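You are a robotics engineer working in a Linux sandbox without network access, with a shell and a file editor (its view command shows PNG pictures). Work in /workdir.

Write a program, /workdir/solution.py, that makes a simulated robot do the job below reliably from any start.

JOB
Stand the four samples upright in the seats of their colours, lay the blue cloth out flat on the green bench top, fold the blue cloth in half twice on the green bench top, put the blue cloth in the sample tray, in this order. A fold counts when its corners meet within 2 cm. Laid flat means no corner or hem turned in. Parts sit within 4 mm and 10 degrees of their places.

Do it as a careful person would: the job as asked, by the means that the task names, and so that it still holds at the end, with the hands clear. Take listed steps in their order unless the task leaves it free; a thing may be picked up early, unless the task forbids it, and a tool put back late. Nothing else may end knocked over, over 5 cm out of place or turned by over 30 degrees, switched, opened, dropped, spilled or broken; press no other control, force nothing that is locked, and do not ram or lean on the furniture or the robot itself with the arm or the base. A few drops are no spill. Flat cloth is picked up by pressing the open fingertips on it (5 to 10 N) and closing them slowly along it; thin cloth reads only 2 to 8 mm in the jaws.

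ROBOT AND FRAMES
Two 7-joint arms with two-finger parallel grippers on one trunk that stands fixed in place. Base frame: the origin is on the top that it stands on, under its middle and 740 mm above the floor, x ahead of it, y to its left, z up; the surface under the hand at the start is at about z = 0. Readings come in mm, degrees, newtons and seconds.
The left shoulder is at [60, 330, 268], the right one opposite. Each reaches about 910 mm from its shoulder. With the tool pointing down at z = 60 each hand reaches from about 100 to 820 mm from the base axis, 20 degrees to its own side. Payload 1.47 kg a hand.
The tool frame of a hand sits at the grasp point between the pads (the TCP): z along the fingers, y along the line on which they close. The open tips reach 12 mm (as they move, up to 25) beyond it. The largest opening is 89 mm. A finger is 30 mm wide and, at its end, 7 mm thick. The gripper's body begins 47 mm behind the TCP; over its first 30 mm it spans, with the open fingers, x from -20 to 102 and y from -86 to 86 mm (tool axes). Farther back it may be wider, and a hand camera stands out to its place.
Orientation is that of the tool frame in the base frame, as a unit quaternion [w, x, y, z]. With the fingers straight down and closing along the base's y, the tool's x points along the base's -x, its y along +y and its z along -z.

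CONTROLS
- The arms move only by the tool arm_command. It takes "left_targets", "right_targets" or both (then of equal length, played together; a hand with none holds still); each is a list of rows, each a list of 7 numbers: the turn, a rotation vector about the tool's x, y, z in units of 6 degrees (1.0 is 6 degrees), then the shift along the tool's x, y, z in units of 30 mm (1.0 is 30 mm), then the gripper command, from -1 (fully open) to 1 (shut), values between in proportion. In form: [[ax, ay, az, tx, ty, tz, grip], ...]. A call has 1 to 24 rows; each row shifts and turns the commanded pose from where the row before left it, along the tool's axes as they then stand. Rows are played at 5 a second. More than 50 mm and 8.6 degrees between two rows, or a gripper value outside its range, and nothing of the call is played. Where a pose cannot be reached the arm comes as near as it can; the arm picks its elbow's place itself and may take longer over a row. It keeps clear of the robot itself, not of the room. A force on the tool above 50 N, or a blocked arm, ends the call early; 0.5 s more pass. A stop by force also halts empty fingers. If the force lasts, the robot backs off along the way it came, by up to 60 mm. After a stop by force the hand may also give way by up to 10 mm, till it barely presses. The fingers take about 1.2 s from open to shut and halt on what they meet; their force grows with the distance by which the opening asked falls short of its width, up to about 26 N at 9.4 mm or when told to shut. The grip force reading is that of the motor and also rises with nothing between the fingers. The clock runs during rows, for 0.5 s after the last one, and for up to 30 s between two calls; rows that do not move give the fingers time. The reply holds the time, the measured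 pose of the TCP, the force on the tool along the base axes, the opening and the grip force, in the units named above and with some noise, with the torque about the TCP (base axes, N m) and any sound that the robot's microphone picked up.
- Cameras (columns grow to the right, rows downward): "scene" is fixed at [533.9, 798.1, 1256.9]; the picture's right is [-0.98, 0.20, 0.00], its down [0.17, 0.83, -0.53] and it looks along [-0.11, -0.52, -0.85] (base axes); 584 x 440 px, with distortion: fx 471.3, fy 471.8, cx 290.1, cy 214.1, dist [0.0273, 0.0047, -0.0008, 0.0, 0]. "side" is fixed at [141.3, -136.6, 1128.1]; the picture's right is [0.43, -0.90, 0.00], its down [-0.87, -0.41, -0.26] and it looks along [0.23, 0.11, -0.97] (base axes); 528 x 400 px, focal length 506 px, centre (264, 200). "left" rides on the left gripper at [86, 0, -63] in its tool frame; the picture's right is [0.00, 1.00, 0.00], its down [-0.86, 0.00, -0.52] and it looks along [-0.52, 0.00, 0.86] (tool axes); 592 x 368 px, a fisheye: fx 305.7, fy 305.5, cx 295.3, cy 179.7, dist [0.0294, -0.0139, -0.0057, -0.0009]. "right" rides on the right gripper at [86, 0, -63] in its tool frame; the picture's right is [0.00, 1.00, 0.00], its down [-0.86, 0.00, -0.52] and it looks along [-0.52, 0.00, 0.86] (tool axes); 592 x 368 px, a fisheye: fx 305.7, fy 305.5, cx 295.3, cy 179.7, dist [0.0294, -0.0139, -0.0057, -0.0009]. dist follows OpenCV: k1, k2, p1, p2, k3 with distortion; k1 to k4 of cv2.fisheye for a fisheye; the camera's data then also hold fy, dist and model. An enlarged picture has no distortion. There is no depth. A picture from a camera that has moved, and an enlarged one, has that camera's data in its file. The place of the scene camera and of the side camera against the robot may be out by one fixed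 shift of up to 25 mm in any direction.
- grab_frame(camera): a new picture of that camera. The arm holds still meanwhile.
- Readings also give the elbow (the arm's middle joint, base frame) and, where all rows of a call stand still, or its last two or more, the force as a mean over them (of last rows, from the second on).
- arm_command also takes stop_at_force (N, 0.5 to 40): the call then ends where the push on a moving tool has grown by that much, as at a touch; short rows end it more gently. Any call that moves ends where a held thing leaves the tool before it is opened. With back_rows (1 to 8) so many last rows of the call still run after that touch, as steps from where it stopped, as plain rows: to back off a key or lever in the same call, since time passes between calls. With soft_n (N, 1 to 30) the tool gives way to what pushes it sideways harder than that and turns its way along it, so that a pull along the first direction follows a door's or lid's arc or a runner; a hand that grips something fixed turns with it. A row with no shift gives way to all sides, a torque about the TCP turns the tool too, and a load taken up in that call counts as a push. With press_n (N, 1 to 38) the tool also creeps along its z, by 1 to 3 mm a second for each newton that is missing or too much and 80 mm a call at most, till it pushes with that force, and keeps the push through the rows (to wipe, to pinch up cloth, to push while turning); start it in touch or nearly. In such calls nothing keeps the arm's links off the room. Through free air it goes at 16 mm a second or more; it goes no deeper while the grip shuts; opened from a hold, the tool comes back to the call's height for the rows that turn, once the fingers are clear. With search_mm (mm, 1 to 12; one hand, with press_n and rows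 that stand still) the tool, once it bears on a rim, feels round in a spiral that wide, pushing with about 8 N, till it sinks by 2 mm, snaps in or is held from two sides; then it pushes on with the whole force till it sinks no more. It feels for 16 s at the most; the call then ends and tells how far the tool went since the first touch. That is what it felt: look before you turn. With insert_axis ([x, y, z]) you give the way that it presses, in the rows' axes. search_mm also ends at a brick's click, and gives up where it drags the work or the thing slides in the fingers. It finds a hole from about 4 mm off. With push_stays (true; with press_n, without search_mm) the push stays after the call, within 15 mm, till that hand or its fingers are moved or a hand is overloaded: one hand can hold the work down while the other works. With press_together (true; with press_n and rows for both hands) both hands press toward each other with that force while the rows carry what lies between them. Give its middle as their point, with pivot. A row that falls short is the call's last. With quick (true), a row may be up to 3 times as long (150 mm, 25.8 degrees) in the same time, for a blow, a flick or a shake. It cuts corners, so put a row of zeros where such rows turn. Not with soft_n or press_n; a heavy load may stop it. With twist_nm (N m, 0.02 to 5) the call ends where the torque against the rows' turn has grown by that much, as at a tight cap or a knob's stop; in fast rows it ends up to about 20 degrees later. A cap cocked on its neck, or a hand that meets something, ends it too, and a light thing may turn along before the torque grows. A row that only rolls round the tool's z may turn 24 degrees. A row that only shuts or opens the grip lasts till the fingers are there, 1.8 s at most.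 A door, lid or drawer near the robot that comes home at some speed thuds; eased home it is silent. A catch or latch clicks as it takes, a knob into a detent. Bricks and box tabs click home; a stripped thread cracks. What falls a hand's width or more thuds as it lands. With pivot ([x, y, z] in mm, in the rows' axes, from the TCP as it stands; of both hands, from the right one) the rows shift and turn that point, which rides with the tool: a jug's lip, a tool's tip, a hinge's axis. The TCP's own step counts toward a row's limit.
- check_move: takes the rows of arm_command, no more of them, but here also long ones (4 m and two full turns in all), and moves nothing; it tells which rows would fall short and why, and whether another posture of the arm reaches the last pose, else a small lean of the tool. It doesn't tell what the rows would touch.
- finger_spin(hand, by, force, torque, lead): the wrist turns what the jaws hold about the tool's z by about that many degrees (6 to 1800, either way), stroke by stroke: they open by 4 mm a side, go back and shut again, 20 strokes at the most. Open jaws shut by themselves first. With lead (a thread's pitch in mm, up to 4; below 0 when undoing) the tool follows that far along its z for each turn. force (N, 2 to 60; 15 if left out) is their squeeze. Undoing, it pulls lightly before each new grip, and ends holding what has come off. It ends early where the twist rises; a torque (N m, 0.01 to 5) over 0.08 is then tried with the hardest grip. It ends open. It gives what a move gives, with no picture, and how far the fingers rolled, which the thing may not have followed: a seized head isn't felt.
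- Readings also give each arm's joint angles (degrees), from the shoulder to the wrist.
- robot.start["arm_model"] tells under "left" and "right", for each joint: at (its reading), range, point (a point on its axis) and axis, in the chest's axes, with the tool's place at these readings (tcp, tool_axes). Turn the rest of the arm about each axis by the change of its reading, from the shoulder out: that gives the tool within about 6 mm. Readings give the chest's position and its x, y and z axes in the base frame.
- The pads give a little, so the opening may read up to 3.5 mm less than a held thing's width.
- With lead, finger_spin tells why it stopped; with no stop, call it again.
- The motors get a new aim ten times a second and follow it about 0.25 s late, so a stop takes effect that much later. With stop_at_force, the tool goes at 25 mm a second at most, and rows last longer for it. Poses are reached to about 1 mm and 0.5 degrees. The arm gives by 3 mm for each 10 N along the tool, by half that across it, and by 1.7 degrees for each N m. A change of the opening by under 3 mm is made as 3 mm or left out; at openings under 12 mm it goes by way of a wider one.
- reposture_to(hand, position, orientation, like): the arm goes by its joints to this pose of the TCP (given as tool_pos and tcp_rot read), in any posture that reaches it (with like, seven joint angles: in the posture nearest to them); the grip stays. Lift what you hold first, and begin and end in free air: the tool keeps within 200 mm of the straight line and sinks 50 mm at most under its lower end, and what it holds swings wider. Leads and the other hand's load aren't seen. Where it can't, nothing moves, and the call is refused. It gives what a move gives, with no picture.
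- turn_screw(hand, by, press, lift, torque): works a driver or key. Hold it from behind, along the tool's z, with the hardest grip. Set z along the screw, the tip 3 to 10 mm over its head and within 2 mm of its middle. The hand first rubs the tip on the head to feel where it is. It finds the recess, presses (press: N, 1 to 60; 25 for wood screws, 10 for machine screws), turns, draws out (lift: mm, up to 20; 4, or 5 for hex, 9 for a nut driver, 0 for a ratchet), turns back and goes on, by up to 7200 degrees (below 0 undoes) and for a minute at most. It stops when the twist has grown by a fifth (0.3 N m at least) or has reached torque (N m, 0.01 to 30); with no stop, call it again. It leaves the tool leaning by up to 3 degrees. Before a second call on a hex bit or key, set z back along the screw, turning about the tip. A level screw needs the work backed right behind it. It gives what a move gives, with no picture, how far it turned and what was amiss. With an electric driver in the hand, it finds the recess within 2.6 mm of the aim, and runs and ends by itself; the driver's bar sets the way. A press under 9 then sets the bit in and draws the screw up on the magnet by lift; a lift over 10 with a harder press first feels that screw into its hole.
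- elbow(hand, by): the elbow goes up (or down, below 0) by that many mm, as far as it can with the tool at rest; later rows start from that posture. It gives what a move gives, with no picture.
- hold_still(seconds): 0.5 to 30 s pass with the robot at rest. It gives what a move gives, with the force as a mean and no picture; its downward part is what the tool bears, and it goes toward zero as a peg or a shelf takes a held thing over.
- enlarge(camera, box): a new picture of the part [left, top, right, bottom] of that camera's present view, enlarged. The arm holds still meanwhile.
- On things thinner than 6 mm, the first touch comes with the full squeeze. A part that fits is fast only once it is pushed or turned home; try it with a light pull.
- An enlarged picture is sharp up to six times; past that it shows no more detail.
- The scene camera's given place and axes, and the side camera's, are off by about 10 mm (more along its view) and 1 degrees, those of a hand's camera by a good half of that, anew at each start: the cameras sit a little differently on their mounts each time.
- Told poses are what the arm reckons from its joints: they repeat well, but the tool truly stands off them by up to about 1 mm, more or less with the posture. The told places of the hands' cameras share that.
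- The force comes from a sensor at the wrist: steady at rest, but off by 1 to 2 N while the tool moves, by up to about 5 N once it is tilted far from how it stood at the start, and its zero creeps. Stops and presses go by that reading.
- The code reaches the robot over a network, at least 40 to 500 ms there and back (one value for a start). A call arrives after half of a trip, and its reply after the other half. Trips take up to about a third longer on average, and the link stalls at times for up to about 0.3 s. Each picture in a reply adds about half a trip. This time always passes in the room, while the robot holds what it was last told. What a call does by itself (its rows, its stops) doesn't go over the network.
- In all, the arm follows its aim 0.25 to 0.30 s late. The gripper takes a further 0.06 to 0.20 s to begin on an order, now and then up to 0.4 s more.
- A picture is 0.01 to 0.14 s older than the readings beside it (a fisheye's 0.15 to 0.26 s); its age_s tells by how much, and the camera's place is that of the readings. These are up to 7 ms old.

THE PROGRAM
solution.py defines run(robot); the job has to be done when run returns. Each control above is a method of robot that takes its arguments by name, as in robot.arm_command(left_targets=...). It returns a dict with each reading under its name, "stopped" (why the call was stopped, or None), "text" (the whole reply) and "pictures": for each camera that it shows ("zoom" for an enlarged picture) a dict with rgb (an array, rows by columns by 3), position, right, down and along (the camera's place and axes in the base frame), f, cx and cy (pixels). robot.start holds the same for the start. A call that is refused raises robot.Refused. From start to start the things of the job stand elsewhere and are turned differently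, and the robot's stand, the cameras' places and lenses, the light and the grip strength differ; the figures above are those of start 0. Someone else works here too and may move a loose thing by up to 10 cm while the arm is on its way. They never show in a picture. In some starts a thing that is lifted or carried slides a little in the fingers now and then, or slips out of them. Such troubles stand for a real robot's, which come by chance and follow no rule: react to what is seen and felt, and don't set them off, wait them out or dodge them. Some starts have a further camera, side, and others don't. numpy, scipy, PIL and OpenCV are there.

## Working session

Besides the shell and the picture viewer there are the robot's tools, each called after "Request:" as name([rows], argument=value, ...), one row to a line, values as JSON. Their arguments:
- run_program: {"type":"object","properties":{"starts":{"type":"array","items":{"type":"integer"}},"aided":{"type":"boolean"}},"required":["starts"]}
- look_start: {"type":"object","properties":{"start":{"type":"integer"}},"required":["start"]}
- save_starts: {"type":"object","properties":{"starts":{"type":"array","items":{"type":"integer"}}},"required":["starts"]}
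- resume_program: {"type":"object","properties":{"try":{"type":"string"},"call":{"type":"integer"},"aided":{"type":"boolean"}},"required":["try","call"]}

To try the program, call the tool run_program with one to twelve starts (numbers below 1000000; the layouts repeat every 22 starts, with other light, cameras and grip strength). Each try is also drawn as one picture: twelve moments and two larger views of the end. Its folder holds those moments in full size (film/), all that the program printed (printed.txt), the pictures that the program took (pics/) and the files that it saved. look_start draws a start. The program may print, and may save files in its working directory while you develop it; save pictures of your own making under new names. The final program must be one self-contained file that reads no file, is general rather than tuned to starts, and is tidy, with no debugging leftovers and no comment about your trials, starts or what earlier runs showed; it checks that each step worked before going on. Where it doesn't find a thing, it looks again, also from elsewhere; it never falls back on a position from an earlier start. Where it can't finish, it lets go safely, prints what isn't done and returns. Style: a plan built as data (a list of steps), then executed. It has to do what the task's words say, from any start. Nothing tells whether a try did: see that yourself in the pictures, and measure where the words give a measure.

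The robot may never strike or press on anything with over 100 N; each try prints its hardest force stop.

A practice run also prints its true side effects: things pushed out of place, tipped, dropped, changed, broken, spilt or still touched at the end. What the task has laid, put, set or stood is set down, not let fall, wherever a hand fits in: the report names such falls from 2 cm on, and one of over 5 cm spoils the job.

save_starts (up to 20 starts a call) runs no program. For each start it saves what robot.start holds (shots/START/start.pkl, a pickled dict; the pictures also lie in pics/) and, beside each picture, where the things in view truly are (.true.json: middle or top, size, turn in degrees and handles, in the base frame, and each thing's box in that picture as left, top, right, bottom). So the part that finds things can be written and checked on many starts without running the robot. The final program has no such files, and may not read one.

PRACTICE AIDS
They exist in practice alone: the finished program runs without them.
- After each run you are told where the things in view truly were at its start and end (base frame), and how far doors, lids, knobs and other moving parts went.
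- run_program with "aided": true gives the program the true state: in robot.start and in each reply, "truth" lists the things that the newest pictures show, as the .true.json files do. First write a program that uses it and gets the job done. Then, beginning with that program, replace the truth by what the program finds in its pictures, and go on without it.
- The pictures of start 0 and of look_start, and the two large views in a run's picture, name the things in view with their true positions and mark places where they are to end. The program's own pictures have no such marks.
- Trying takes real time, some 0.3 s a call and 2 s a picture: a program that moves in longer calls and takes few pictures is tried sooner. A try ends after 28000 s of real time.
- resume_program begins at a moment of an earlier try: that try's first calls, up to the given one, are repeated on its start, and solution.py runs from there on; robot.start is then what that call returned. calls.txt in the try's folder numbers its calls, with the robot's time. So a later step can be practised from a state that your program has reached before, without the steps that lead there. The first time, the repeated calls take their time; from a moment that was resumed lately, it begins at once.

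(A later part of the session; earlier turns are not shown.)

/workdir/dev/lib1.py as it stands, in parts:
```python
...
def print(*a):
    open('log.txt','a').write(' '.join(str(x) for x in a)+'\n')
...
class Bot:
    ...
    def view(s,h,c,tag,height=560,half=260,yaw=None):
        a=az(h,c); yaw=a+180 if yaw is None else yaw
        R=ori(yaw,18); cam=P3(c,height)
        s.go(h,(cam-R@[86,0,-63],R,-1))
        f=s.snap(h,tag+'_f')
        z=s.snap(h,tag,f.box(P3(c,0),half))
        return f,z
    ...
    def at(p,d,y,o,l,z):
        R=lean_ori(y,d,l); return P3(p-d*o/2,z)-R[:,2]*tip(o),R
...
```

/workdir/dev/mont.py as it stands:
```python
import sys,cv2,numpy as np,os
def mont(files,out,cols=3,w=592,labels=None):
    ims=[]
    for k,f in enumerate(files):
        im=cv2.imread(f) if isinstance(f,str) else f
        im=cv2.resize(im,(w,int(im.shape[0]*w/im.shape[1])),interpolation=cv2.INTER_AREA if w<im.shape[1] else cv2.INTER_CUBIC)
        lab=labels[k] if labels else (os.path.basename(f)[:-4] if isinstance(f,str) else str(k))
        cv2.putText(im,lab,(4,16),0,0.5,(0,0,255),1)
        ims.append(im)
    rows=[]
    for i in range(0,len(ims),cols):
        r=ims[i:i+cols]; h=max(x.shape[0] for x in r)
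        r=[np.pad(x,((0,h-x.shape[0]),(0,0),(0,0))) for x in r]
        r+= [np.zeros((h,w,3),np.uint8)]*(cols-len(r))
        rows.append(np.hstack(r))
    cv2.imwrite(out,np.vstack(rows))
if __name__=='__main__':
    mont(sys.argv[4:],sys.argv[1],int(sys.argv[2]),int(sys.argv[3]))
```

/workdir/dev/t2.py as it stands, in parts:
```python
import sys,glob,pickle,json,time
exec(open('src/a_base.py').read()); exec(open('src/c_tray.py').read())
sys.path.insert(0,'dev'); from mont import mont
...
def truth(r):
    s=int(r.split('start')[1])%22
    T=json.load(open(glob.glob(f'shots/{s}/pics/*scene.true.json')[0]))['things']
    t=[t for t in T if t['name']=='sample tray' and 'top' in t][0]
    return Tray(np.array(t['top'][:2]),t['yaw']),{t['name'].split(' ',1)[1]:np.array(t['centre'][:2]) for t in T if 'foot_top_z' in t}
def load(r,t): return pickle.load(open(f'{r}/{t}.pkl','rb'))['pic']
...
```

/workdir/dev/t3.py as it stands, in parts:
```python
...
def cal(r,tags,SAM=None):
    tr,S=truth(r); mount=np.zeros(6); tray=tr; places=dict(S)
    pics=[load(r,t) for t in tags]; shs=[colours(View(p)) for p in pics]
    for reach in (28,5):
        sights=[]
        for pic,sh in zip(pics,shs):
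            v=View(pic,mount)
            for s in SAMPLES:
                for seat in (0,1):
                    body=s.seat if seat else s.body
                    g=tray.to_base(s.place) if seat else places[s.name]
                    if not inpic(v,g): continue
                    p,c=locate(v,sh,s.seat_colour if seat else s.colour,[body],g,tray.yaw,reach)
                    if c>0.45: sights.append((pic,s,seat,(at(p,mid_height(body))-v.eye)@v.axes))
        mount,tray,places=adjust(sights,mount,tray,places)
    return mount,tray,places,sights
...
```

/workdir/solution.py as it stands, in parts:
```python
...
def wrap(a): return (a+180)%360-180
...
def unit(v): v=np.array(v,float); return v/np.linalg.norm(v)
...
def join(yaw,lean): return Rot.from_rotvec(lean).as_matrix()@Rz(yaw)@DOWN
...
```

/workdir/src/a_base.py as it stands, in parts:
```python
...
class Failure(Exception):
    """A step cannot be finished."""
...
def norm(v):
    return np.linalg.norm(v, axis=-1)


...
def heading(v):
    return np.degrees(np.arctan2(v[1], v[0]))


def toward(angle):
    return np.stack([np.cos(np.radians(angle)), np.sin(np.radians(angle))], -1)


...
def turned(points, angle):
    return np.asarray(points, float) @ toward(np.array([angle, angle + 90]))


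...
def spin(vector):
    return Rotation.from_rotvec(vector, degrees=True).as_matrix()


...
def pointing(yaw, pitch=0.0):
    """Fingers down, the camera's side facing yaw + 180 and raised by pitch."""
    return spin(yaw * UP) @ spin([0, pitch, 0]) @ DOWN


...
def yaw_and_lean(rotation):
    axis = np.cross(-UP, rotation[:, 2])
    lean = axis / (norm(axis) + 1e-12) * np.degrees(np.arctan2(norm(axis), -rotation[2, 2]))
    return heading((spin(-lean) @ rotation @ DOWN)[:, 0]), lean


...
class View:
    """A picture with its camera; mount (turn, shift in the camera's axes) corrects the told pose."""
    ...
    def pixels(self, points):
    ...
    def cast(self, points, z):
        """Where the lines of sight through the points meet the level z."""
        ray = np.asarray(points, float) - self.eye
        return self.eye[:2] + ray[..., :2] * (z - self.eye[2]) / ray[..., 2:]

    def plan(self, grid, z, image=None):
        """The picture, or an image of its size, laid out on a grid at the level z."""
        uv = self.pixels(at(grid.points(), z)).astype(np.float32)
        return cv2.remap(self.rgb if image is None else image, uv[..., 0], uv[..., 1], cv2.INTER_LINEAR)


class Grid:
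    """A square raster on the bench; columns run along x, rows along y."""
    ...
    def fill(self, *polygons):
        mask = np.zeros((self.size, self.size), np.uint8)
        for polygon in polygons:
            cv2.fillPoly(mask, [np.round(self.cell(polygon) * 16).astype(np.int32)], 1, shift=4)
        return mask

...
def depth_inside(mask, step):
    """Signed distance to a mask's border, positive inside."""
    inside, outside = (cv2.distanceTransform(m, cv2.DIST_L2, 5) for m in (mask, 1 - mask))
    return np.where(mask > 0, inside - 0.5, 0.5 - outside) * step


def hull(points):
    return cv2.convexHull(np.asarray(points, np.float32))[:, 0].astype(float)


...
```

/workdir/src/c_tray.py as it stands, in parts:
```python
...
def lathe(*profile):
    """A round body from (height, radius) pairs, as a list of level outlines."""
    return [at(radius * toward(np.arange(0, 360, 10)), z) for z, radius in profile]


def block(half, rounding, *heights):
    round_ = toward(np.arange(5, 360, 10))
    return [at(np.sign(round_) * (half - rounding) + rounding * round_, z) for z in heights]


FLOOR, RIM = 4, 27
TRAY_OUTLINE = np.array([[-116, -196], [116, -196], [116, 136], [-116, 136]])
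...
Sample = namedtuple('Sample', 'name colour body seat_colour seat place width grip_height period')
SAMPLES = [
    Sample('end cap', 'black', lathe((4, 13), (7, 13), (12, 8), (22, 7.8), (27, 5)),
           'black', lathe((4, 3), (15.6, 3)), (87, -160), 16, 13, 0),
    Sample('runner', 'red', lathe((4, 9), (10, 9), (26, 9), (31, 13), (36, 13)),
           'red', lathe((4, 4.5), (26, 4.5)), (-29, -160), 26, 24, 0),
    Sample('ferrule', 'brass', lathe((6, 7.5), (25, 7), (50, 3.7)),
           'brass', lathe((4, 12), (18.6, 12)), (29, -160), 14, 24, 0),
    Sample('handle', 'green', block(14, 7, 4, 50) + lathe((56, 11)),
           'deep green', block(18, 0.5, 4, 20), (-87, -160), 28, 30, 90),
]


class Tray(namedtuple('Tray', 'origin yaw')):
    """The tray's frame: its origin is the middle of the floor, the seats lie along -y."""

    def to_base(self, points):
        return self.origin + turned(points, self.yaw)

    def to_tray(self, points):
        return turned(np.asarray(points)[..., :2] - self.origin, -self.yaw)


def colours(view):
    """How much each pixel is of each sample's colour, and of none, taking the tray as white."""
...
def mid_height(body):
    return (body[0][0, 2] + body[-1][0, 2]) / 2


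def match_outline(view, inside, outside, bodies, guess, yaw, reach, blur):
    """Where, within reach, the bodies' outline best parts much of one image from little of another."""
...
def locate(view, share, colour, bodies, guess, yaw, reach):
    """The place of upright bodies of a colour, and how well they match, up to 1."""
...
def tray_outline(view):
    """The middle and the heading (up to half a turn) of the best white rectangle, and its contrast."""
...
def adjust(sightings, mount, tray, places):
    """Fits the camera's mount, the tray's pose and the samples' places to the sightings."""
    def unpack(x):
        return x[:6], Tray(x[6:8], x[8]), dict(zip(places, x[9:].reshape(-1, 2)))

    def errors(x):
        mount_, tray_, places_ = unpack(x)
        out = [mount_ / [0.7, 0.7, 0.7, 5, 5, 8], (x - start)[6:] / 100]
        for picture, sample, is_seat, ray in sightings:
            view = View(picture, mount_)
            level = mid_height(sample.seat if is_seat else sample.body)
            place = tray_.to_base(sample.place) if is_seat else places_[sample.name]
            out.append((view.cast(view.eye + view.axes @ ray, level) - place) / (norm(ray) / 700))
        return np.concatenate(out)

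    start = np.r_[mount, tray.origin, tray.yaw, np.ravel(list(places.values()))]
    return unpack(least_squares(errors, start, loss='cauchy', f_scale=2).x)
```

```bash
cd /workdir && python - <<'E'
s=open('src/c_tray.py').read()
a=s.index("SAMPLES = ["); b=s.index("class Tray")
s=s[:a]+'''SAMPLES = [
    Sample('end cap', 'black', lathe((4, 13), (6.5, 13), (12, 10), (22.5, 7.8), (27, 5)),
           'black', lathe((4, 3.25), (15.4, 3.25)), (87, -160), 16, 13, 0),
    Sample('runner', 'red', lathe((4, 9.25), (7, 9.25), (10, 8.25), (25, 8.25), (32, 12.75), (36, 12.75)),
           'red', lathe((4, 4.75), (25.5, 4.75)), (-29, -160), 26, 24, 0),
    Sample('ferrule', 'brass', lathe((6, 5.5), (15, 7), (27, 7), (39, 5.75), (50, 4.5)),
           'brass', lathe((4, 12), (17.6, 12)), (29, -160), 14, 24, 0),
    Sample('handle', 'green',
           block(13, 8, 4) + block(13.5, 8, 18, 34) + block(13, 8, 48.7) + lathe((48.8, 10), (56, 10)),
           'deep green', block(18, 0.5, 4, 17.5), (-87, -160), 28, 30, 90),
]


'''+s[b:]
open('src/c_tray.py','w').write(s)
E
sed -i 's/if c>0.45: sights/if c>0.3: sights/' dev/t3.py; python dev/t3.py
```

```text
_start7 [-1.  5.] 2 0.64 mount [ 0.   0.2  0.  -0.8 -0.1 -1.7] 23 [0.2 0.1] -0.4 [ 0.1 -0.2] [-0.5  0.7] [-0.1  0.9] [0.6 1.1] [0. 0.] 2.5
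       end [-0.5 -0.1] 0.72 | endS [0.1 0.1] 0.88 | run [-1.4  0.3] 0.93 | runS [-0.  -0.3] 0.92 | fer [-3.1 -0.3] 0.97 | ferS [ 1.  -0.1] 0.80 | han [-1.8  0.5] 0.89 | hanS [-0.8  0.1] 0.27
_start1 [-10.  -5.] -1 0.62 mount [ 0.5  0.1  0.   2.1 -1.9 -0.1] 24 [ 0.9 -0. ] 0.6 [1.7 0.1] [ 0.2 -1.5] [-1.2  0.9] [1.  0.8] [0. 0.] 1.9
       end [-0.5  0.4] 0.86 | run [-1.3  0.3] 0.93 | runS [-0.7  0.4] 0.90 | fer [-0.9  1.2] 0.91 | ferS [-0.6  0.2] 0.87 | han [-0.8  0.5] 0.77 | hanS [ 1.  -0.4] 0.54
start11 [-2.  3.] -2 0.51 mount [ 0.1 -0.2 -0.   2.8  0.7 -5.5] 22 [-1.6 -0.6] -0.4 [-0.5  0.4] [ 0.6 -0.3] [-0.4 -0.9] [-0.9 -0.8] [0. 0.] 1.7
       end [ 0.1 -0.1] 0.72 | endS [-0.6  0.5] 0.67 | run [-1.2 -0.1] 0.79 | runS [-0.1  0.2] 0.91 | fer [-1.4  0.2] 0.94 | ferS [-0.   0.2] 0.91 | han [-5.8  0.2] 0.73 | hanS [0.1 0. ] 0.67
start16 [11.  8.] 1 0.68 mount [-0.3  0.   0.  -0.4  0.2  3.5] 23 [-0.  -0.4] 0.3 [ 0.1 -1. ] [-0.5 -0.6] [-0.2 -0.7] [-0.1 -0.4] [0. 0.] 1.9
       end [-0.5  0.1] 0.76 | endS [0.4 0.4] 0.92 | run [-1.4  0.3] 0.94 | runS [0.1 0.7] 0.94 | fer [-1.8  0.7] 0.95 | ferS [0.3 0.7] 0.83 | han [-0.8 -0.8] 0.76 | hanS [-0.8 -3.3] 0.54
start20 [ 5. -4.] 1 0.6 mount [ -0.7  -0.8  -0.1  -1.1  -4.8 -15.9] 24 [-0.8  0.5] 0.6 [-0.4  0.2] [0.2 0.6] [-0.3 -0. ] [ 0.1 -0.1] [0. 0.] 3.0
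       end [-0.2  0. ] 0.75 | endS [0.4 0.2] 0.78 | run [-1.3  0.3] 0.94 | runS [-0.5 -0.1] 0.88 | fer [-5.2 -0.2] 0.94 | ferS [2. 0.] 0.76 | han [-1.4  0.7] 0.78 | hanS [-0.3 -0.1] 0.31
_start3 [10. 12.] -1 0.64 mount [-0.6  0.2 -0.  -3.1  5.1 16.3] 23 [0.5 0. ] 0.1 [0. 1.] [ 1.  -0.5] [ 0.6 -0.7] [ 0.4 -0.9] [0. 0.] 2.8
       end [-0.7 -0.1] 0.84 | endS [ 0.1 -0.3] 0.67 | run [-1.3 -0.8] 0.93 | runS [ 0.3 -0. ] 0.91 | fer [-1.5  0.3] 0.89 | ferS [-0.  -0.5] 0.84 | han [-0.9 -0.3] 0.84
start30 [-2.  8.] 2 0.65 mount [ 0.   0.5  0.   0.1  3.9 -0.5] 19 [-0.1  2.4] -0.8 [1.3 0.1] [ 0.1 -0.5] [-0.3  0.4] [0.2 0.9] [0. 0.] 2.2
       end [-1.1 -0.1] 0.79 | run [-1.7 -0.6] 0.92 | runS [-0.4  0.9] 0.95 | fer [-2.3  0.5] 0.95 | ferS [-0.4  0.4] 0.81 | han [-1.  -1.1] 0.73
_start4 [-10.   6.] 0 0.73 mount [ 0.3  0.9  0.1 -1.  -0.7 -4.8] 22 [-0.1 -0.3] 0.4 [-1.1  0. ] [-0.2  0.3] [ 0.3 -0.9] [-0.4  0.1] [0. 0.] 2.4
       end [-0.  -0.4] 0.83 | endS [ 0.2 -0.6] 0.71 | run [-1.1 -0.4] 0.93 | runS [-0.1 -0.4] 0.91 | fer [-1.  -0.6] 0.92 | ferS [-0.1 -0.3] 0.90 | han [-0.9  0.5] 0.93
_start6 [2. 2.] 1 0.72 mount [-0.1 -0.3  0.   1.4  0.1  0.6] 24 [-0.1 -0.4] -0.2 [-0.5 -0.7] [ 0.2 -0.3] [ 0.3 -0.8] [ 0.6 -0.6] [0. 0.] 2.2
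       end [0.1 0.3] 0.80 | endS [0.1 0.1] 0.80 | run [-1.2  0.3] 0.93 | runS [-0.1  0.2] 0.91 | fer [-1.9  0.3] 0.95 | ferS [ 1.3 -0. ] 0.84 | han [-0.7  1.2] 0.91 | hanS [-0.4  0.1] 0.38
_start9 [ 2. -2.] 0 0.66 mount [ 0.2 -0.3 -0.1  0.5  1.5 -6.2] 21 [ 0.7 -0.1] 0.4 [0.2 1.2] [ 0.9 -0.1] [-0.1 -1.1] [0.5 0.2] [0. 0.] 2.3
       end [0.5 0.3] 0.85 | endS [0.2 0.3] 0.71 | run [-1.   0.5] 0.92 | runS [0.1 0.5] 0.89 | fer [-1.4  0.6] 0.94 | ferS [0.4 0.4] 0.89 | han [-0.6  1.1] 0.93
```

```bash
cd /workdir && cat > dev/t6.py <<'E'
exec(open('dev/t3.py').read().rsplit("if __name__",1)[0])
def smap(view,d,body,guess,yaw,blur=0.9,reach=3):
    level, step = mid_height(body), blur / 3
    solids = [hull(view.cast(np.vstack(pair) @ spin(yaw * UP).T + at(guess, 0), level)) for pair in zip(body, body[1:])]
    half = np.abs(np.vstack(solids) - guess).max() + 3 * blur
    depth = depth_inside(Grid(guess, half, step).fill(*solids), step)
    band = depth * np.exp(-(depth / blur) ** 2 / 2); a,b=np.maximum(band,0),np.minimum(band,0)
    T=(a/a.sum()-b/b.sum()).astype(np.float32); n=len(T)//2+10
    return cv2.matchTemplate(view.plan(Grid(guess,n*step-1e-6,step),level,d).astype(np.float32),T,cv2.TM_CCORR)
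G=[]
tags29=['a0','b0']+['b%d'%k for k in range(1,5)]+['c%d'%k for k in range(4)]+['d%d'%k for k in range(4)]
for r,tags in [(r,['top','l','r','o']) for r in runs]+[('runs/029_start0',tags29)]:
    tr,S=truth(r); mount,tray,places,sg=cal(r,tags)
    if sys.argv[1]=='seats': mount,tray,places=adjust([x for x in sg if (x[2] and x[1].name!='handle') or x[1].name=='end cap'],mount,tray,places)
    vs=[View(load(r,t),mount) for t in tags]
    G.append(([(v,colours(v)['dark']) for v in vs],tray,{k:tray.to_base(tr.to_tray(p)) for k,p in S.items()}))
    print(r,[tray.to_tray(places[k]).round(1) for k in ('end cap',)])
M={
('end cap',0):(lambda p:lathe((4,p[0]),(p[1],p[0]),(12,p[2]),(p[3],p[4]),(p[6],p[5])),[13,6.5,10,22.5,7.8,5,27]),
('runner',0):(lambda p:lathe((p[7],p[0]),(p[1],p[0]),(p[1]+3,p[2]),(p[3],p[2]),(p[4],p[5]),(p[6],p[5])),[9.25,7,8.25,24,31,12.75,34.5,4]),
('ferrule',0):(lambda p:lathe((p[6],p[0]),(15,p[1]),(27,p[2]),(39,p[3]),(p[5],p[4])),[5.5,7,7,5.5,4,48,6]),
('handle',0):(lambda p:block(p[0],p[1],4)+block(p[2],p[1],18,34)+block(p[3],p[1],p[4])+lathe((p[4],p[5]),(p[6],p[5])),[13,8,13.5,13,48,10,55]),
('end cap',1):(lambda p:lathe((4,p[0]),(p[1],p[2])),[3.25,15.4,3.25]),
('runner',1):(lambda p:lathe((4,p[0]),(p[1],p[2])),[4.75,25.5,4.75]),
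('ferrule',1):(lambda p:lathe((4,p[0]),(p[1],p[0])),[12,17.6]),
('handle',1):(lambda p:block(p[0],0.5,4,p[1]),[18,17.5]),
}
for (n,seat),(f,p) in M.items():
    s=[s for s in SAMPLES if s.name==n][0]; p=np.array(p,float); U=[]
    for vs,tray,S in G:
        g=tray.to_base(s.place) if seat else S[n]; u=[]
        for v,d in vs:
            uv=v.pixels(np.array([at(g,4),at(g,f(p)[-1][0,2])])); m=18*v.focal[0]/norm(v.eye-at(g,20))
            if (uv>m).all() and (uv<592-m).all(): u.append((v,d))
        U.append((u,g,tray.yaw))
    def maps(p): return [np.mean([smap(v,d,f(p),g,y) for v,d in u],0) for u,g,y in U]
    def sc(p): return np.mean([m.max() for m in maps(p)])
    best=sc(p); b0=best
    for st in (1,0.5,0.25,0.5,0.25):
        for k in range(len(p)):
            for sg in (1,-1):
                for it in range(4):
                    q=p.copy(); q[k]+=sg*st; c=sc(q)
                    if c>best+1e-4: p,best=q,c
                    else: break
    off=np.array([turned((np.array(np.unravel_index(m.argmax(),m.shape))[::-1]-10)*0.3,-y) for m,(u,g,y) in zip(maps(p),U)])
    print(n,seat,p,round(b0,3),round(best,3),'offset',off.mean(0).round(2),off.std(0).round(2),flush=True)
E
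python dev/t6.py seats
```

```text
runs/032_start7 [array([-40.2,  25.2])]
runs/033_start1 [array([-40.2,  25.1])]
runs/033_start11 [array([-40.3,  24.7])]
runs/033_start16 [array([-40.1,  25.4])]
runs/033_start20 [array([-40.3,  24.8])]
runs/033_start3 [array([-40.4,  25.4])]
runs/033_start30 [array([-40.8,  25.4])]
runs/033_start4 [array([-40.2,  24.8])]
runs/033_start6 [array([-40.3,  24.8])]
runs/033_start9 [array([-40.1,  25. ])]
runs/029_start0 [array([-40. ,  24.9])]
end cap 0 [13.    6.25 10.   22.5   7.8   3.75 28.  ] 0.431 0.432 offset [-0.08  0.17] [0.28 0.39]
runner 0 [ 9.5   7.    8.25 24.   28.5  12.75 34.5   3.  ] 0.333 0.339 offset [-0.15  0.19] [0.58 0.47]
ferrule 0 [ 4.    7.    6.75  5.5   5.   46.5  11.5 ] 0.338 0.351 offset [-0.07 -0.02] [0.66 0.47]
handle 0 [13.25  8.   13.5  12.75 47.75 10.   54.5 ] 0.297 0.301 offset [-0.11  0.01] [0.3  0.58]
numpy/_core/fromnumeric.py:3860: RuntimeWarning: Mean of empty slice.
  return _methods._mean(a, axis=axis, dtype=dtype,
numpy/_core/_methods.py:144: RuntimeWarning: invalid value encountered in scalar divide
  ret = ret.dtype.type(ret / rcount)
Traceback (most recent call last):
  File "/workdir/dev/t6.py", line 46, in <module>
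    off=np.array([turned((np.array(np.unravel_index(m.argmax(),m.shape))[::-1]-10)*0.3,-y) for m,(u,g,y) in zip(maps(p),U)])
                  ~~~~~~^^^^^^^^^^^^^^^^^^^^^^^^^^^^^^^^^^^^^^^^^^^^^^^^^^^^^^^^^^^^^^^^^^
  File "<string>", line 50, in turned
ValueError: matmul: Input operand 1 has a mismatch in its core dimension 0, with gufunc signature (n?,k),(k,m?)->(n?,m?) (size 2 is different from 0)
```

```bash
cd /workdir && python - <<'E'
s=open('src/c_tray.py').read()
s=s.replace("(22.5, 7.8), (27, 5))","(22.5, 7.8), (27.5, 4.2))").replace("lathe((4, 9.25), (7, 9.25), (10, 8.25), (25, 8.25), (32, 12.75), (36, 12.75))","lathe((4, 9.5), (7, 9.5), (10, 8.25), (24, 8.25), (29, 12.75), (34.5, 12.75))")
s=s.replace("lathe((6, 5.5), (15, 7), (27, 7), (39, 5.75), (50, 4.5))","lathe((9, 5.5), (15, 7), (27, 6.75), (39, 5.5), (47, 4.7))")
s=s.replace("block(13, 8, 4) + block(13.5, 8, 18, 34) + block(13, 8, 48.7) + lathe((48.8, 10), (56, 10))","block(13.25, 8, 4) + block(13.5, 8, 18, 34) + block(12.75, 8, 48) + lathe((48, 10), (54.5, 10))")
open('src/c_tray.py','w').write(s)
s=open('dev/t6.py').read()
s=s.replace("        U.append((u,g,tray.yaw))","        if u: U.append((u,g,tray.yaw))").replace("    print(r,[tray","    0 and print(r,[tray")
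s=s.replace("[9.25,7,8.25,24,31,12.75,34.5,4]","[9.5,7,8.25,24,29,12.75,34.5,4]").replace("[5.5,7,7,5.5,4,48,6]","[5.5,7,6.75,5.5,4.7,47,9]").replace("[13,8,13.5,13,48,10,55]","[13.25,8,13.5,12.75,48,10,54.5]")
open('dev/t6.py','w').write(s)
E
python dev/t6.py all & python dev/t3.py > v/t3.txt; wait; cat v/t3.txt | grep -v mount
```

```text
end cap 0 [13.    6.5  10.   22.5   7.8   4.   27.25] 0.431 0.432 offset [-0.15  0.23] [0.55 0.48]
runner 0 [ 9.5   7.    8.25 24.   28.75 12.75 34.5   4.  ] 0.339 0.339 offset [-0.21  0.23] [0.6  0.39]
ferrule 0 [ 2.5   7.    6.75  5.5   4.7  47.   13.  ] 0.35 0.352 offset [-0.19 -0.13] [0.75 0.49]
handle 0 [13.25  8.   13.5  12.75 48.   10.   54.75] 0.302 0.302 offset [-0.19 -0.01] [0.61 0.57]
end cap 1 [ 3.25 14.9   3.25] 0.545 0.547 offset [ 0.08 -0.06] [0.18 0.17]
runner 1 [ 4.75 25.    4.75] 0.46 0.461 offset [-0.04 -0.11] [0.09 0.14]
ferrule 1 [12.   17.85] 0.33 0.33 offset [0. 0.] [0. 0.]
handle 1 [18.   16.25] 0.332 0.336 offset [-0.17  0.12] [0.15 1.2 ]
       end [-0.5 -0.1] 0.72 | endS [0.1 0.1] 0.88 | run [-0.5 -0. ] 0.94 | runS [-0.  -0.3] 0.91 | fer [-0.3 -0.2] 0.93 | ferS [ 1.  -0.1] 0.80 | han [-0.7  0.1] 0.89 | hanS [-0.8  0.1] 0.27
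       end [-0.5  0.4] 0.87 | run [-0.3  0.6] 0.94 | runS [-0.7  0.4] 0.91 | fer [0.3 1.1] 0.94 | ferS [-0.7  0.2] 0.87 | han [-0.1  0.7] 0.81 | hanS [ 1.  -0.4] 0.54
       end [ 0.1 -0.1] 0.72 | endS [-0.7  0.5] 0.67 | run [-0.1  0.1] 0.81 | runS [-0.1  0.2] 0.91 | fer [-0.1  0.6] 0.95 | ferS [-0.   0.2] 0.90 | han [-4.5  0.4] 0.76 | hanS [0. 0.] 0.67
       end [-0.4  0.1] 0.77 | endS [0.4 0.4] 0.92 | run [-0.4  0.3] 0.94 | runS [0.1 0.7] 0.94 | fer [0.1 0.4] 0.94 | ferS [0.3 0.7] 0.83 | han [ 0.2 -0.2] 0.77 | hanS [-0.9 -3.3] 0.54
       end [-0.2  0. ] 0.75 | endS [0.4 0.2] 0.78 | run [-0.3  0.1] 0.94 | runS [-0.6 -0.1] 0.88 | fer [-6.1  0.1] 0.94 | ferS [ 2. -0.] 0.76 | han [-0.3  0.2] 0.78 | hanS [-0.5 -0. ] 0.31
       end [-0.6 -0.1] 0.84 | endS [ 0.1 -0.3] 0.67 | run [-0.4 -0.5] 0.93 | runS [0.3 0. ] 0.91 | fer [-0.3 -0.1] 0.93 | ferS [ 0.  -0.4] 0.84 | han [-0.1 -0.2] 0.86
       end [-1.  -0.1] 0.79 | run [-0.8 -0.4] 0.93 | runS [-0.4  0.9] 0.95 | fer [-0.6  0.2] 0.96 | ferS [-0.4  0.3] 0.81 | han [-0.3 -0.6] 0.74
       end [-0.1 -0.4] 0.82 | endS [ 0.2 -0.6] 0.71 | run [-0.1 -0.4] 0.94 | runS [-0.1 -0.4] 0.91 | fer [ 0.2 -0.3] 0.94 | ferS [-0.1 -0.3] 0.90 | han [-0.2  0. ] 0.93
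       end [0.1 0.3] 0.80 | endS [0.1 0.1] 0.80 | run [-0.2  0.3] 0.94 | runS [-0.1  0.2] 0.91 | fer [-0.2  0.5] 0.94 | ferS [ 1.3 -0. ] 0.84 | han [0.1 0.6] 0.92 | hanS [-0.4  0.1] 0.38
       end [0.5 0.4] 0.85 | endS [0.2 0.3] 0.71 | run [-0.1  0.5] 0.93 | runS [0.2 0.5] 0.89 | fer [0.1 1. ] 0.95 | ferS [0.4 0.4] 0.89 | han [0.2 0.7] 0.94
```

```bash
cd /workdir && cat > src/b_arms.py <<'E'


# ---------------------------------------------------------------- the arms

HANDS = ('left', 'right')
SIDE = {'left': 1, 'right': -1}
SHOULDER = {'left': np.array([60.0, 330.0]), 'right': np.array([60.0, -330.0])}
CAMERA = np.array([86.0, 0.0, -63.0])
WIDE = 89

# A point on a hand's way; what is None stays as it is.
Way = namedtuple('Way', 'place rotation opening', defaults=(None, None, None))


def tip_reach(opening):
    """How far the fingertips stand beyond the TCP."""
    return 12 + 13 * np.sqrt(max(0, 1 - (opening / WIDE) ** 2))


def wrist(hand, place, rotation):
    """The wrist's offset from the shoulder, seen from above."""
    return (place - 247 * rotation[:, 2])[:2] - SHOULDER[hand]


def twist(hand, place, rotation):
    """How far the wrist is turned from the middle of its range, where the camera faces outward."""
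    return wrap(yaw_and_lean(rotation)[0] - heading(wrist(hand, place, rotation)) - 180)


class Arms:
    """Turns ways through the base frame into the robot's rows and keeps its latest readings."""

    def __init__(self, robot):
        self.robot = robot
        self.readings = robot.start
        self.asked = {hand: self.opening(hand) for hand in HANDS}

    def place(self, hand):
        return np.array(self.readings[hand + '_tool_pos'], float)

    def rotation(self, hand):
        return Rotation.from_quat(np.roll(self.readings[hand + '_tcp_rot'], -1)).as_matrix()

    def opening(self, hand):
        return self.readings[hand + '_opening']

    def states(self, hand, ways):
        """Place, yaw, lean and opening along the ways, the yaw kept clear of the wrist's stop."""
        place, rotation = self.place(hand), self.rotation(hand)
        yaw, lean = yaw_and_lean(rotation)
        bearing = heading(wrist(hand, place, rotation))
        rough = bearing + 180 + SIDE[hand] * self.readings[hand + '_joint angles'][6]
        states = [np.r_[place, rough + wrap(yaw - rough), lean, self.asked[hand]]]
        for way in ways:
            state = states[-1].copy()
            if way.place is not None:
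                state[:3] = way.place
            if way.rotation is not None:
                state[4:7] = yaw_and_lean(way.rotation)[1]
                state[3] = (heading(wrist(hand, state[:3], way.rotation)) + 180
                            + twist(hand, state[:3], way.rotation))
            if way.opening is not None:
                state[7] = way.opening
            states.append(state)
        return np.array(states)

    def move(self, ways, step=45, rows=1, **options):
        """Plays equally many ways for each hand named, and returns why it stopped early, or None."""
        paths = {hand: self.states(hand, way) for hand, way in ways.items()}
        legs = np.diff(list(paths.values()), axis=1)
        needed = np.maximum(norm(legs[..., :3]) / step, (abs(legs[..., 3]) + norm(legs[..., 4:7])) / 8.4)
        counts = np.maximum(np.ceil(needed.max(0)), rows).astype(int)
        targets = {}
        for hand, path in paths.items():
            fine = [path[0]] + [s for a, b, n in zip(path, path[1:], counts) for s in np.linspace(a, b, n + 1)[1:]]
            turns = [spin(s[4:7]) @ pointing(s[3]) for s in fine]
            targets[hand] = [[*(Rotation.from_matrix(r.T @ q).as_rotvec(degrees=True) / 6).tolist(),
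                              *(r.T @ (b - a)[:3] / 30).tolist(), float(np.clip(1 - 2 * b[7] / WIDE, -1, 1))]
                             for a, b, r, q in zip(fine, fine[1:], turns, turns[1:])]
            self.asked[hand] = path[-1, 7]
        for first in range(0, counts.sum(), 24):
            self.readings = self.robot.arm_command(
                **{hand + '_targets': some[first:first + 24] for hand, some in targets.items()}, **options)
            if self.readings['stopped']:
                break
        CHECK(self, paths, options)  #dev
        return self.readings['stopped']

    def go(self, hand, *ways, **options):
        return self.move({hand: ways}, **options)

    def shift(self, hand, by, opening=None, **options):
        return self.go(hand, Way(self.place(hand) + by, opening=opening), **options)

    def settle(self, goals, within):
        """Corrects what the hands lack of their goals; false where one stays farther off than that."""
        for _ in range(3):
            if all(norm(self.place(hand) - goal.place) <= within for hand, goal in goals.items()):
                return True
            self.move({hand: [goal, Way()] for hand, goal in goals.items()}, step=25)
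        return all(norm(self.place(hand) - goal.place) <= 2 * within for hand, goal in goals.items())

    def arc(self, hand, goal, height, legs=6):
        """Ways up to a safe height, round the shoulder and down to the goal."""
        start, rotation = self.place(hand), self.rotation(hand)
        ends = np.array([[norm(p[:2] - SHOULDER[hand]), heading(p[:2] - SHOULDER[hand]), max(p[2], height)]
                         for p in (start, goal.place)])
        states = self.states(hand, [goal])
        ways = [Way(at(start, ends[0, 2]))]
        for part in np.linspace(0, 1, legs + 1)[1:]:
            radius, bearing, z = ends[0] + part * (ends[1] - ends[0])
            state = states[0] + part * (states[1] - states[0])
            ways.append(Way(at(SHOULDER[hand] + radius * toward(bearing), z), spin(state[4:7]) @ pointing(state[3])))
        return ways + [goal]

    def travel(self, goals, height, within=4):
        self.move({hand: self.arc(hand, goal, height) for hand, goal in goals.items()})
        return self.settle(goals, within)

    def picture(self, camera, box=None):
        self.readings = self.robot.hold_still(seconds=0.5)
        if box is None:
            return self.robot.grab_frame(camera=camera)['pictures'][camera]
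        return self.robot.enlarge(camera=camera, box=box)['pictures']['zoom']
E
cat > src/d_samples.py <<'E'


def clearance(obstacles, place, rotation, opening):
    """The least distance from the points to the fingers and the gripper's body."""
    points = (obstacles - place) @ rotation
    points[:, 1] = abs(points[:, 1])
    tip, half = tip_reach(opening), opening / 2
    boxes = [((-15, half, -47), (15, half + 7, tip)), ((-15, half, -47), (15, half + 20, tip - 20)),
             ((-20, 0, -130), (102, 86, -47))]
    return min(norm(np.maximum(0, np.maximum(low - points, points - high))).min() for low, high in boxes)


def grip_pose(sample, place, yaw, pitch):
    """The TCP's pose that has the sample's axis between the pads, with the tips at the grip's height."""
    rotation = pointing(yaw, pitch)
    return at(place, sample.grip_height + 12) - rotation[:, 2] * (tip_reach(sample.width) - 12), rotation


class Eye:
    """The left hand's camera."""

    def __init__(self, arms):
        self.arms = arms
        self.mount = np.zeros(6)
        self.lens = None

    def hover(self, spot, height, turn=0, pitch=20, nearest=300):
        """Brings the camera over a spot, or as near to it as is easy for the arm."""
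        offset = spot - SHOULDER['left']
        spot = SHOULDER['left'] + unit(offset) * max(norm(offset), nearest)
        rotation = pointing(heading(offset) + 180 + turn, pitch)
        self.arms.travel({'left': Way(at(spot, height) - rotation @ CAMERA, rotation)}, 200, within=15)

    def look(self):
        self.lens = self.arms.picture('left')
        return View(self.lens, self.mount)

    def zoom(self, point, radius):
        """An enlarged view of what lies within the radius of a point."""
        rotation = self.arms.rotation('left')
        right, down, along = (rotation @ spin([0, -31.1, 0]) @ spin(90 * UP)).T
        now = dict(self.lens, position=self.arms.place('left') + rotation @ CAMERA, right=right, down=down, along=along)
        rim = View(now, self.mount).pixels(point + at(radius * toward(np.arange(0, 360, 30)), 0))
        size = np.array(self.lens['rgb'].shape[1::-1])
        half = min(np.ptp(rim, axis=0).max(), size[1]) / 2
        middle = np.clip((rim.min(0) + rim.max(0)) / 2, half, size - half)
        return View(self.arms.picture('left', [int(v) for v in (*(middle - half), *(middle + half))]), self.mount)


class SampleWork:
    """Finds the tray and its samples, and stands each sample in its seat."""

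    def __init__(self, arms, eye):
        self.arms, self.eye = arms, eye
        self.tray = None
        self.places = {}
        self.yaws = {}
        self.seated = set()

    def landmark(self, sample):
        """The colour and the bodies that are to be seen at a sample's seat."""
        if sample.name in self.seated:
            return sample.colour, [sample.body, sample.seat]
        return sample.seat_colour, [sample.seat]

    def find_tray(self):
        """Looks for the tray from high up, and tells its ends apart by the seats."""
        for bearing, radius in ((45, 390), (75, 360), (15, 390), (45, 520)):
            self.eye.hover(SHOULDER['left'] + radius * toward(bearing), 690 if radius < 400 else 600, pitch=18)
            middle, yaw, contrast = tray_outline(self.eye.look())
            LOG('outline', middle, yaw, contrast)  #dev
            if contrast < 0.25:
                continue
            self.eye.hover(middle, 540)
            view = self.eye.zoom(at(middle, 15), 230)
            share = colours(view)
            trays = [Tray(middle - turned(TRAY_OUTLINE.mean(0), a), a) for a in (yaw, yaw + 180)]
            scores = [np.mean([locate(view, share, *self.landmark(s), tray.to_base(s.place), tray.yaw, 40)[1]
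                               for s in SAMPLES]) for tray in trays]
            LOG('ends', scores)  #dev
            if max(scores) > 0.4:
                self.tray = trays[np.argmax(scores)]
                return view
        raise Failure('the sample tray was not found')

    def survey(self):
        """Measures the tray and the loose samples from three sides, and the camera's mount with them."""
        pictures = [self.find_tray().picture]
        middle = self.tray.to_base([0, -80])
        for turn in (-85, 85):
            self.eye.hover(middle, 340, turn, nearest=220)
            pictures.append(self.eye.zoom(at(middle, 15), 165).picture)
        shares = [colours(View(picture)) for picture in pictures]
        loose = [s for s in SAMPLES if s.name not in self.seated]
        self.yaws = {s.name: self.tray.yaw for s in loose}
        self.places = {}
        for sample in loose:
            place, score = locate(View(pictures[0], self.eye.mount), shares[0], sample.colour, [sample.body],
                                  self.tray.to_base([0, -30]), self.tray.yaw, 210)
            LOG('sample', sample.name, place, score)  #dev
            if score > 0.5:
                self.places[sample.name] = place
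        for reach in (40, 6):
            sightings = []
            for picture, share in zip(pictures, shares):
                sightings += self.sight(View(picture, self.eye.mount), share, reach)
            self.eye.mount, self.tray, self.places = adjust(sightings, self.eye.mount, self.tray, self.places)
            for sample in loose:
                if sample.period and sample.name in self.places:
                    self.yaws[sample.name] = self.find_yaw(sample, pictures, shares)
        LOG('survey', len(sightings), self.eye.mount, self.tray, self.places, self.yaws)  #dev

    def sight(self, view, share, reach):
        """The lines of sight to the seats and to the loose samples that a view shows."""
        things = [(s.place, *self.landmark(s), self.tray.to_base(s.place), self.tray.yaw) for s in SAMPLES]
        things += [(s.name, s.colour, [s.body], self.places[s.name], self.yaws[s.name])
                   for s in SAMPLES if s.name in self.places]
        sightings = []
        for key, colour, bodies, guess, yaw in things:
            place, score = locate(view, share, colour, bodies, guess, yaw, reach)
            level = mid_height(bodies[0])
            if score > 0.5:
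                sightings.append((view.picture, key, level, (at(place, level) - view.eye) @ view.axes))
        return sightings

    def find_yaw(self, sample, pictures, shares):
        yaws = self.tray.yaw + np.arange(0, sample.period, 10)
        fits = [sum(match_outline(View(picture, self.eye.mount), share['green'], share['green'], [sample.body],
                                  self.places[sample.name], yaw, 4, 1.2)[1]
                    for picture, share in zip(pictures, shares)) for yaw in yaws]
        return heading(fits @ toward(yaws * 360 / sample.period)) * sample.period / 360

    def obstacles(self, held):
        """Points on everything near the tray that the hand has to keep clear of."""
        corners = np.array([[-114.5, -134.5], [114.5, -134.5], [114.5, 134.5], [-114.5, 134.5]])
        rim = np.linspace(corners, np.roll(corners, 1, 0), 50).reshape(-1, 2)
        points = [at(self.tray.to_base(rim), RIM)]
        points += [ring + at(SHOULDER['left'], 0) for ring in lathe(*((z, 70) for z in range(20, 260, 30)))]
        for sample in SAMPLES:
            if sample is not held:
                seat = self.tray.to_base(sample.place)
                for body, place in ((sample.seat, seat), (sample.body, self.places.get(sample.name, seat))):
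                    points += [ring @ spin(self.tray.yaw * UP).T + at(place, 0) for ring in body]
        return np.vstack(points)

    def choose_grip(self, sample):
        """The yaws for taking and for seating a sample, with the least pitch that the arm's reach allows."""
        obstacles = self.obstacles(sample)
        ends = ((self.places[sample.name], self.yaws[sample.name], sample.width + 24),
                (self.tray.to_base(sample.place), self.tray.yaw, sample.width + 9))

        def cost(place, yaw, pitch, opening):
            pose = grip_pose(sample, place, yaw, pitch)
            cramped = max(0, 205 - norm(wrist('left', *pose)))
            turn = abs(twist('left', *pose))
            tight = max(0, 7 - clearance(obstacles, *pose, opening))
            return 3 * cramped + tight ** 2 + turn / 30 + max(0, turn - 130) + abs(pitch) / 4

        options = []
        for pitch in range(0, -31, -5):
            best = [min((cost(place, yaw + turn, pitch, opening), yaw + turn)
                        for turn in range(0, 360, sample.period or 10)) for place, yaw, opening in ends]
            options.append((best[0][0] + best[1][0], best[0][1], best[1][1], pitch))
        LOG('grip', sample.name, min(options))  #dev
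        return min(options)[1:]

    def see(self, colour, bodies, guess, yaw, reach):
        view = self.eye.zoom(at(guess, mid_height(bodies[0])), 55)
        return locate(view, colours(view), colour, bodies, guess, yaw, reach)

    def holds(self, sample):
        return abs(self.arms.opening('left') - sample.width + 1.5) < 4

    def take(self, sample, yaw, pitch):
        """Grips a standing sample, after seeing that it is still there, and lifts it."""
        arms, known = self.arms, self.places[sample.name]
        place, rotation = grip_pose(sample, known, yaw, pitch)
        arms.travel({'left': Way(place + 70 * UP, rotation, sample.width + 24)}, 130, within=1)
        seen, score = self.see(sample.colour, [sample.body], known, self.yaws[sample.name], 12)
        LOG('hover', sample.name, (seen - known) @ rotation[:2, :2], score)  #dev
        if score < 0.5 or norm(seen - known) > 7:
            return False
        goal = Way(place + at(seen - known, 0) * (norm(seen - known) < 2) / 2, rotation)
        blocked = arms.go('left', Way(goal.place + 45 * UP, rotation)) or arms.go('left', goal, stop_at_force=6)
        if not blocked and arms.settle({'left': goal}, 0.5):
            arms.go('left', Way(opening=sample.width + 4), Way(opening=0), rows=4)
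            ST(arms, 'gripped', 'left')  #dev
            if self.holds(sample):
                arms.shift('left', 65 * UP, step=20)
                return self.holds(sample)
            arms.go('left', Way(opening=sample.width + 24), rows=4)
        arms.shift('left', 70 * UP)
        return False

    def insert(self, sample, yaw, pitch):
        """Lowers the held sample into its seat, feeling for the way in if it meets the seat's top."""
        arms = self.arms
        place, rotation = grip_pose(sample, self.tray.to_base(sample.place), yaw, pitch)
        depth = sample.seat[-1][0, 2] - FLOOR
        arms.travel({'left': Way(place + 65 * UP, rotation)}, 0, within=1)
        ST(arms, 'over', 'left'); LOG('seat', self.see(*self.landmark(sample), self.tray.to_base(sample.place), self.tray.yaw, 12), self.tray.to_base(sample.place))  #dev
        over = Way(place + (depth + 8) * UP, rotation)
        arms.go('left', over, Way(), step=20)
        arms.settle({'left': over}, 0.4)
        arms.go('left', Way(place - 2 * UP, rotation), step=3, stop_at_force=4)
        ST(arms, 'lowered', 'left'); LOG('   off', arms.place('left') - place)  #dev
        if arms.place('left')[2] > place[2] + 4:
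            axis = (rotation.T @ -UP).tolist()
            arms.go('left', Way(), rows=4, press_n=8, search_mm=4, insert_axis=axis)
            ST(arms, 'searched', 'left'); LOG('   off', arms.place('left') - place, arms.readings['text'][:300])  #dev
        return arms.place('left')[2] <= place[2] + 4

    def release(self, sample):
        self.arms.go('left', Way(opening=sample.width + 9), Way(), rows=3)
        self.arms.shift('left', 70 * UP, step=20)

    def stand(self, sample):
        take_yaw, seat_yaw, pitch = self.choose_grip(sample)
        if self.take(sample, take_yaw, pitch) and self.insert(sample, seat_yaw, pitch):
            self.release(sample)
            self.seated.add(sample.name)
            del self.places[sample.name]
            seat = self.tray.to_base(sample.place)
            place, score = self.see(*self.landmark(sample), seat, self.tray.yaw, 15)
            LOG('seated', sample.name, place - seat, score)  #dev
        else:
            raise Failure(sample.name)
E
python - <<'E'
s=open('/workdir/src/c_tray.py').read()
s=s.replace("""        for picture, sample, is_seat, ray in sightings:
            view = View(picture, mount_)
            level = mid_height(sample.seat if is_seat else sample.body)
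            place = tray_.to_base(sample.place) if is_seat else places_[sample.name]
""","""        for picture, key, level, ray in sightings:
            view = View(picture, mount_)
            place = places_[key] if key in places_ else tray_.to_base(key)
""").replace('''to the sightings."""''','''to the sightings.

    A sighting is a picture, a sample's name or a seat's place in the tray, its height and the ray to it.
    """''')
s=s.replace("(15.4, 3.25)","(15, 3.25)").replace("(25.5, 4.75)","(25, 4.75)").replace("(17.6, 12)","(18, 12)").replace("4, 17.5)","4, 17)")
open('/workdir/src/c_tray.py','w').write(s)
E
cat > src/hook.py <<'E'


import pickle, time, traceback, os
_T0 = time.time(); _S = {'n': 0, 'truth': {}, 'pic': 0}
def _f(x):
    if isinstance(x, np.ndarray): return '[' + ','.join(_f(v) for v in x) + ']'
    if isinstance(x, (float, np.floating)): return ('%.2f' if abs(x) < 2 else '%.1f' if abs(x) < 100 else '%.0f') % x
    if isinstance(x, dict): return '{' + ' '.join('%s:%s' % (k, _f(v)) for k, v in x.items()) + '}'
    if isinstance(x, (list, tuple)): return '(' + ','.join(_f(v) for v in x) + ')'
    return str(x)
def LOG(*a):
    open('log.txt', 'a').write('#%d ' % _S['n'] + ' '.join(_f(x) for x in a) + '\n')
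def TRUE(name='blue cloth'):
    return _S['truth'].get(name)
def CLOTH():
    c = TRUE()
    return c and (np.array(c['own_corners']).astype(int).tolist(), c['lies_open'], c['top_z'])
def ST(arms, tag, *hands):
    r = arms.readings
    LOG(tag, 't%.0f' % r['t'], *[(arms.place(h).round().astype(int), np.round(r[h + '_wrist_force']).astype(int), r[h + '_opening']) for h in hands])
def CHECK(arms, paths, options):
    r = arms.readings
    if r['stopped'] and 'stop_at_force' not in options: LOG('  STOPPED', r['stopped'])
    elif not r['stopped'] and 'press_n' not in options:
        for h, p in paths.items():
            e = norm(arms.place(h) - p[-1, :3])
            if e > 8: LOG('  short', round(e), h, p[-1, :4], np.round(r[h + '_joint angles']).astype(int))
class _Proxy:
    def __init__(s, robot):
        s._r = robot; s.start = robot.start; s.Refused = robot.Refused; s._take(robot.start)
    def _take(s, r):
        for t in r.get('truth') or []:
            if 'centre' in t: _S['truth'][t['name']] = t
    def __getattr__(s, name):
        def f(**k):
            r = getattr(s._r, name)(**k); _S['n'] += 1; s._take(r)
            if name in ('grab_frame', 'enlarge'):
                pic = r['pictures'].get('zoom') or r['pictures'][k['camera']]
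                pickle.dump({'pic': pic, 'truth': dict(_S['truth']), 'state': {a: b for a, b in r.items() if a != 'pictures'}}, open('p%03d.pkl' % _S['n'], 'wb'))
                cv2.imwrite('p%03d.jpg' % _S['n'], pic['rgb'][:, :, ::-1], [1, 93])
            return r
        return f
_run = globals().get('trial') or run
def run(robot):
    try: _run(_Proxy(robot))
    except Exception: LOG('CRASH', traceback.format_exc()[-900:])
    LOG('END real %.0f' % (time.time() - _T0))
E
cat > build.sh <<'E'
# sh build.sh [trial.py]  -> development solution.py ; sh build.sh final -> tidy solution.py
cd /workdir
if [ "$1" = final ]; then cat src/[a-g]_*.py | grep -v '#dev$' > solution.py
else cat src/[a-g]_*.py $1 src/hook.py > solution.py; fi
python -c "compile(open('solution.py').read(),'s','exec')"
E
cat > dev/r1.py <<'E'

def trial(robot):
    arms = Arms(robot); eye = Eye(arms); work = SampleWork(arms, eye)
    arms.move({'left': [Way(at(arms.place('left'), 380))], 'right': [Way([300, -480, 330], pointing(150))]})
    work.survey()
    for s in SAMPLES: work.stand(s)
    eye.hover(work.tray.to_base([0, -160]), 300); eye.zoom(at(work.tray.to_base([0, -160]), 20), 130)
E
sh build.sh dev/r1.py
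```

```text
(no output)
```

Request:
run_program(starts=[0], aided=true)

```text
start 0: the program ran to its end; ended at 131 s after 69 calls; force stops 0; side effects: none; picture: runs/034_start0/film.png
truly, at the start (base frame, mm): green handle middle [409.0, 406.0, 30.0], turned -18.0 degrees; red runner middle [374.0, 317.0, 20.0], turned -18.0 degrees; brass ferrule middle [287.0, 341.0, 27.0], turned -18.0 degrees; black end cap middle [322.0, 429.0, 16.0], turned -18.0 degrees; blue cloth middle [226.0, -231.0, 23.0], its own corners [[221.0, -230.0, 1.0], [271.0, -331.0, 24.0], [280.0, -272.0, 63.0], [128.0, -118.0, 2.0]], 22% lying open; green bench top top [345.0, 95.0, 0.0], turned -90.0 degrees; sample tray top [352.0, 393.0, 4.0], turned -18.0 degrees; sample tray middle [343.0, 365.0, 14.0], turned -18.0 degrees
truly, at the end (base frame, mm): green handle middle [410.0, 407.0, 30.0], turned -17.0 degrees; red runner middle [276.0, 251.0, 21.0], turned 45.0 degrees; brass ferrule middle [290.0, 340.0, 27.0], turned -18.0 degrees; black end cap middle [387.0, 215.0, 17.0], turned -59.0 degrees; blue cloth middle [226.0, -231.0, 23.0], its own corners [[221.0, -230.0, 1.0], [271.0, -331.0, 24.0], [280.0, -272.0, 63.0], [128.0, -118.0, 2.0]], 22% lying open; green bench top top [345.0, 95.0, 0.0], turned -90.0 degrees; sample tray top [353.0, 394.0, 4.0], turned -18.0 degrees; sample tray middle [344.0, 365.0, 14.0], turned -18.0 degrees
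```

```bash
cd /workdir && cat $(ls -d runs/* | tail -1)/log.txt
```

```text
#6 outline [335,373] 162 0.61
#9 ends (0.00,0.64)
#16 sample end cap [322,437] 0.67
#16 sample runner [373,327] 0.92
#16 sample ferrule [287,350] 0.88
#16 sample handle [407,413] 0.85
#16 survey 23 [0.14,0.29,-0.09,5.6,2.9,-10.6] ([354,393],341) {end cap:[323,430] runner:[375,317] ferrule:[287,341] handle:[410,406]} {end cap:342 runner:342 ferrule:342 handle:-16.1}
#16 grip end cap (1.07,562,521,0)
#20 hover end cap [-0.80,-0.04] 0.71
#25 gripped t53 ([323,430,38],[0,0,0],18.0)
#29 over t58 ([385,214,104],[0,0,0],18.0)
#31 seat ([384,214],0.82) [385,214]
#36 lowered t66 ([385,214,39],[0,0,0],18.0)
#36    off [-0.19,-0.10,1.31]
#40 seated end cap [0.57,3.6] 0.75
#40 grip runner (3.0,542,601,0)
#43 hover runner [0.35,-3.0] 0.97
#46 gripped t82 ([375,318,48],[0,0,0],25.2)
#48 over t87 ([275,250,114],[0,0,0],25.2)
#50 seat ([276,253],0.94) [275,251]
#55 lowered t94 ([276,251,71],[0,0,0],25.2)
#55    off [0.91,0.07,22.4]
#56 searched t113 ([277,251,48],[0,-2,8],25.2)
#56    off [1.31,-0.23,-0.73] t: 112.8
left_tool_pos: [276.6, 250.8, 47.7]
left_tcp_rot: [0.001, 0.861, 0.508, 0.002]
left_wrist_force: [0.2, -2.2, 7.7]
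left_mean force: [-0.06, 0.24, 7.27]
left_ft_torque: [-0.15, -0.02, -0.03]
left_opening: 25.2
left_grasp_force: 24.6
left_joint angles: [13.3, -26.4, 9.7, 176.6, 8.7, 29.6, 75.6
#60 seated runner [0.94,-0.60] 0.88
#60 grip ferrule (0.07,542,521,0)
#63 hover ferrule [2.2,0.87] 0.97
#69 CRASH Traceback (most recent call last):
  File "solution.py", line 689, in run
    try: _run(_Proxy(robot))
         ~~~~^^^^^^^^^^^^^^^
  File "solution.py", line 643, in trial
    for s in SAMPLES: work.stand(s)
                      ~~~~~~~~~~^^^
  File "solution.py", line 637, in stand
    raise Failure(sample.name)
<run_path>.Failure: ferrule

#69 END real 206
```

```bash
cd /workdir && R=runs/034_start0; tail -12 $R/calls.txt; ls $R | tr '\n' ' '; python dev/mont.py v/m.png 5 330 $R/p0{20,31,40,43,50,60,63}.jpg $R/p0{09,13,16}.jpg 2>&1 | tail -1
```

```text
58 116.7 s arm_command
59 117.7 s hold_still
60 117.8 s enlarge
61 122.1 s arm_command
62 123.2 s hold_still
63 123.2 s enlarge
64 124.2 s arm_command
65 126.6 s arm_command
66 127.6 s arm_command
67 128.6 s arm_command
68 129.6 s arm_command
69 130.6 s arm_command
calls.txt film film.png log.txt p006.jpg p006.pkl p009.jpg p009.pkl p012.jpg p012.pkl p016.jpg p016.pkl p020.jpg p020.pkl p031.jpg p031.pkl p040.jpg p040.pkl p043.jpg p043.pkl p050.jpg p050.pkl p060.jpg p060.pkl p063.jpg p063.pkl pics printed.txt solution.py AttributeError: 'NoneType' object has no attribute 'shape'
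```

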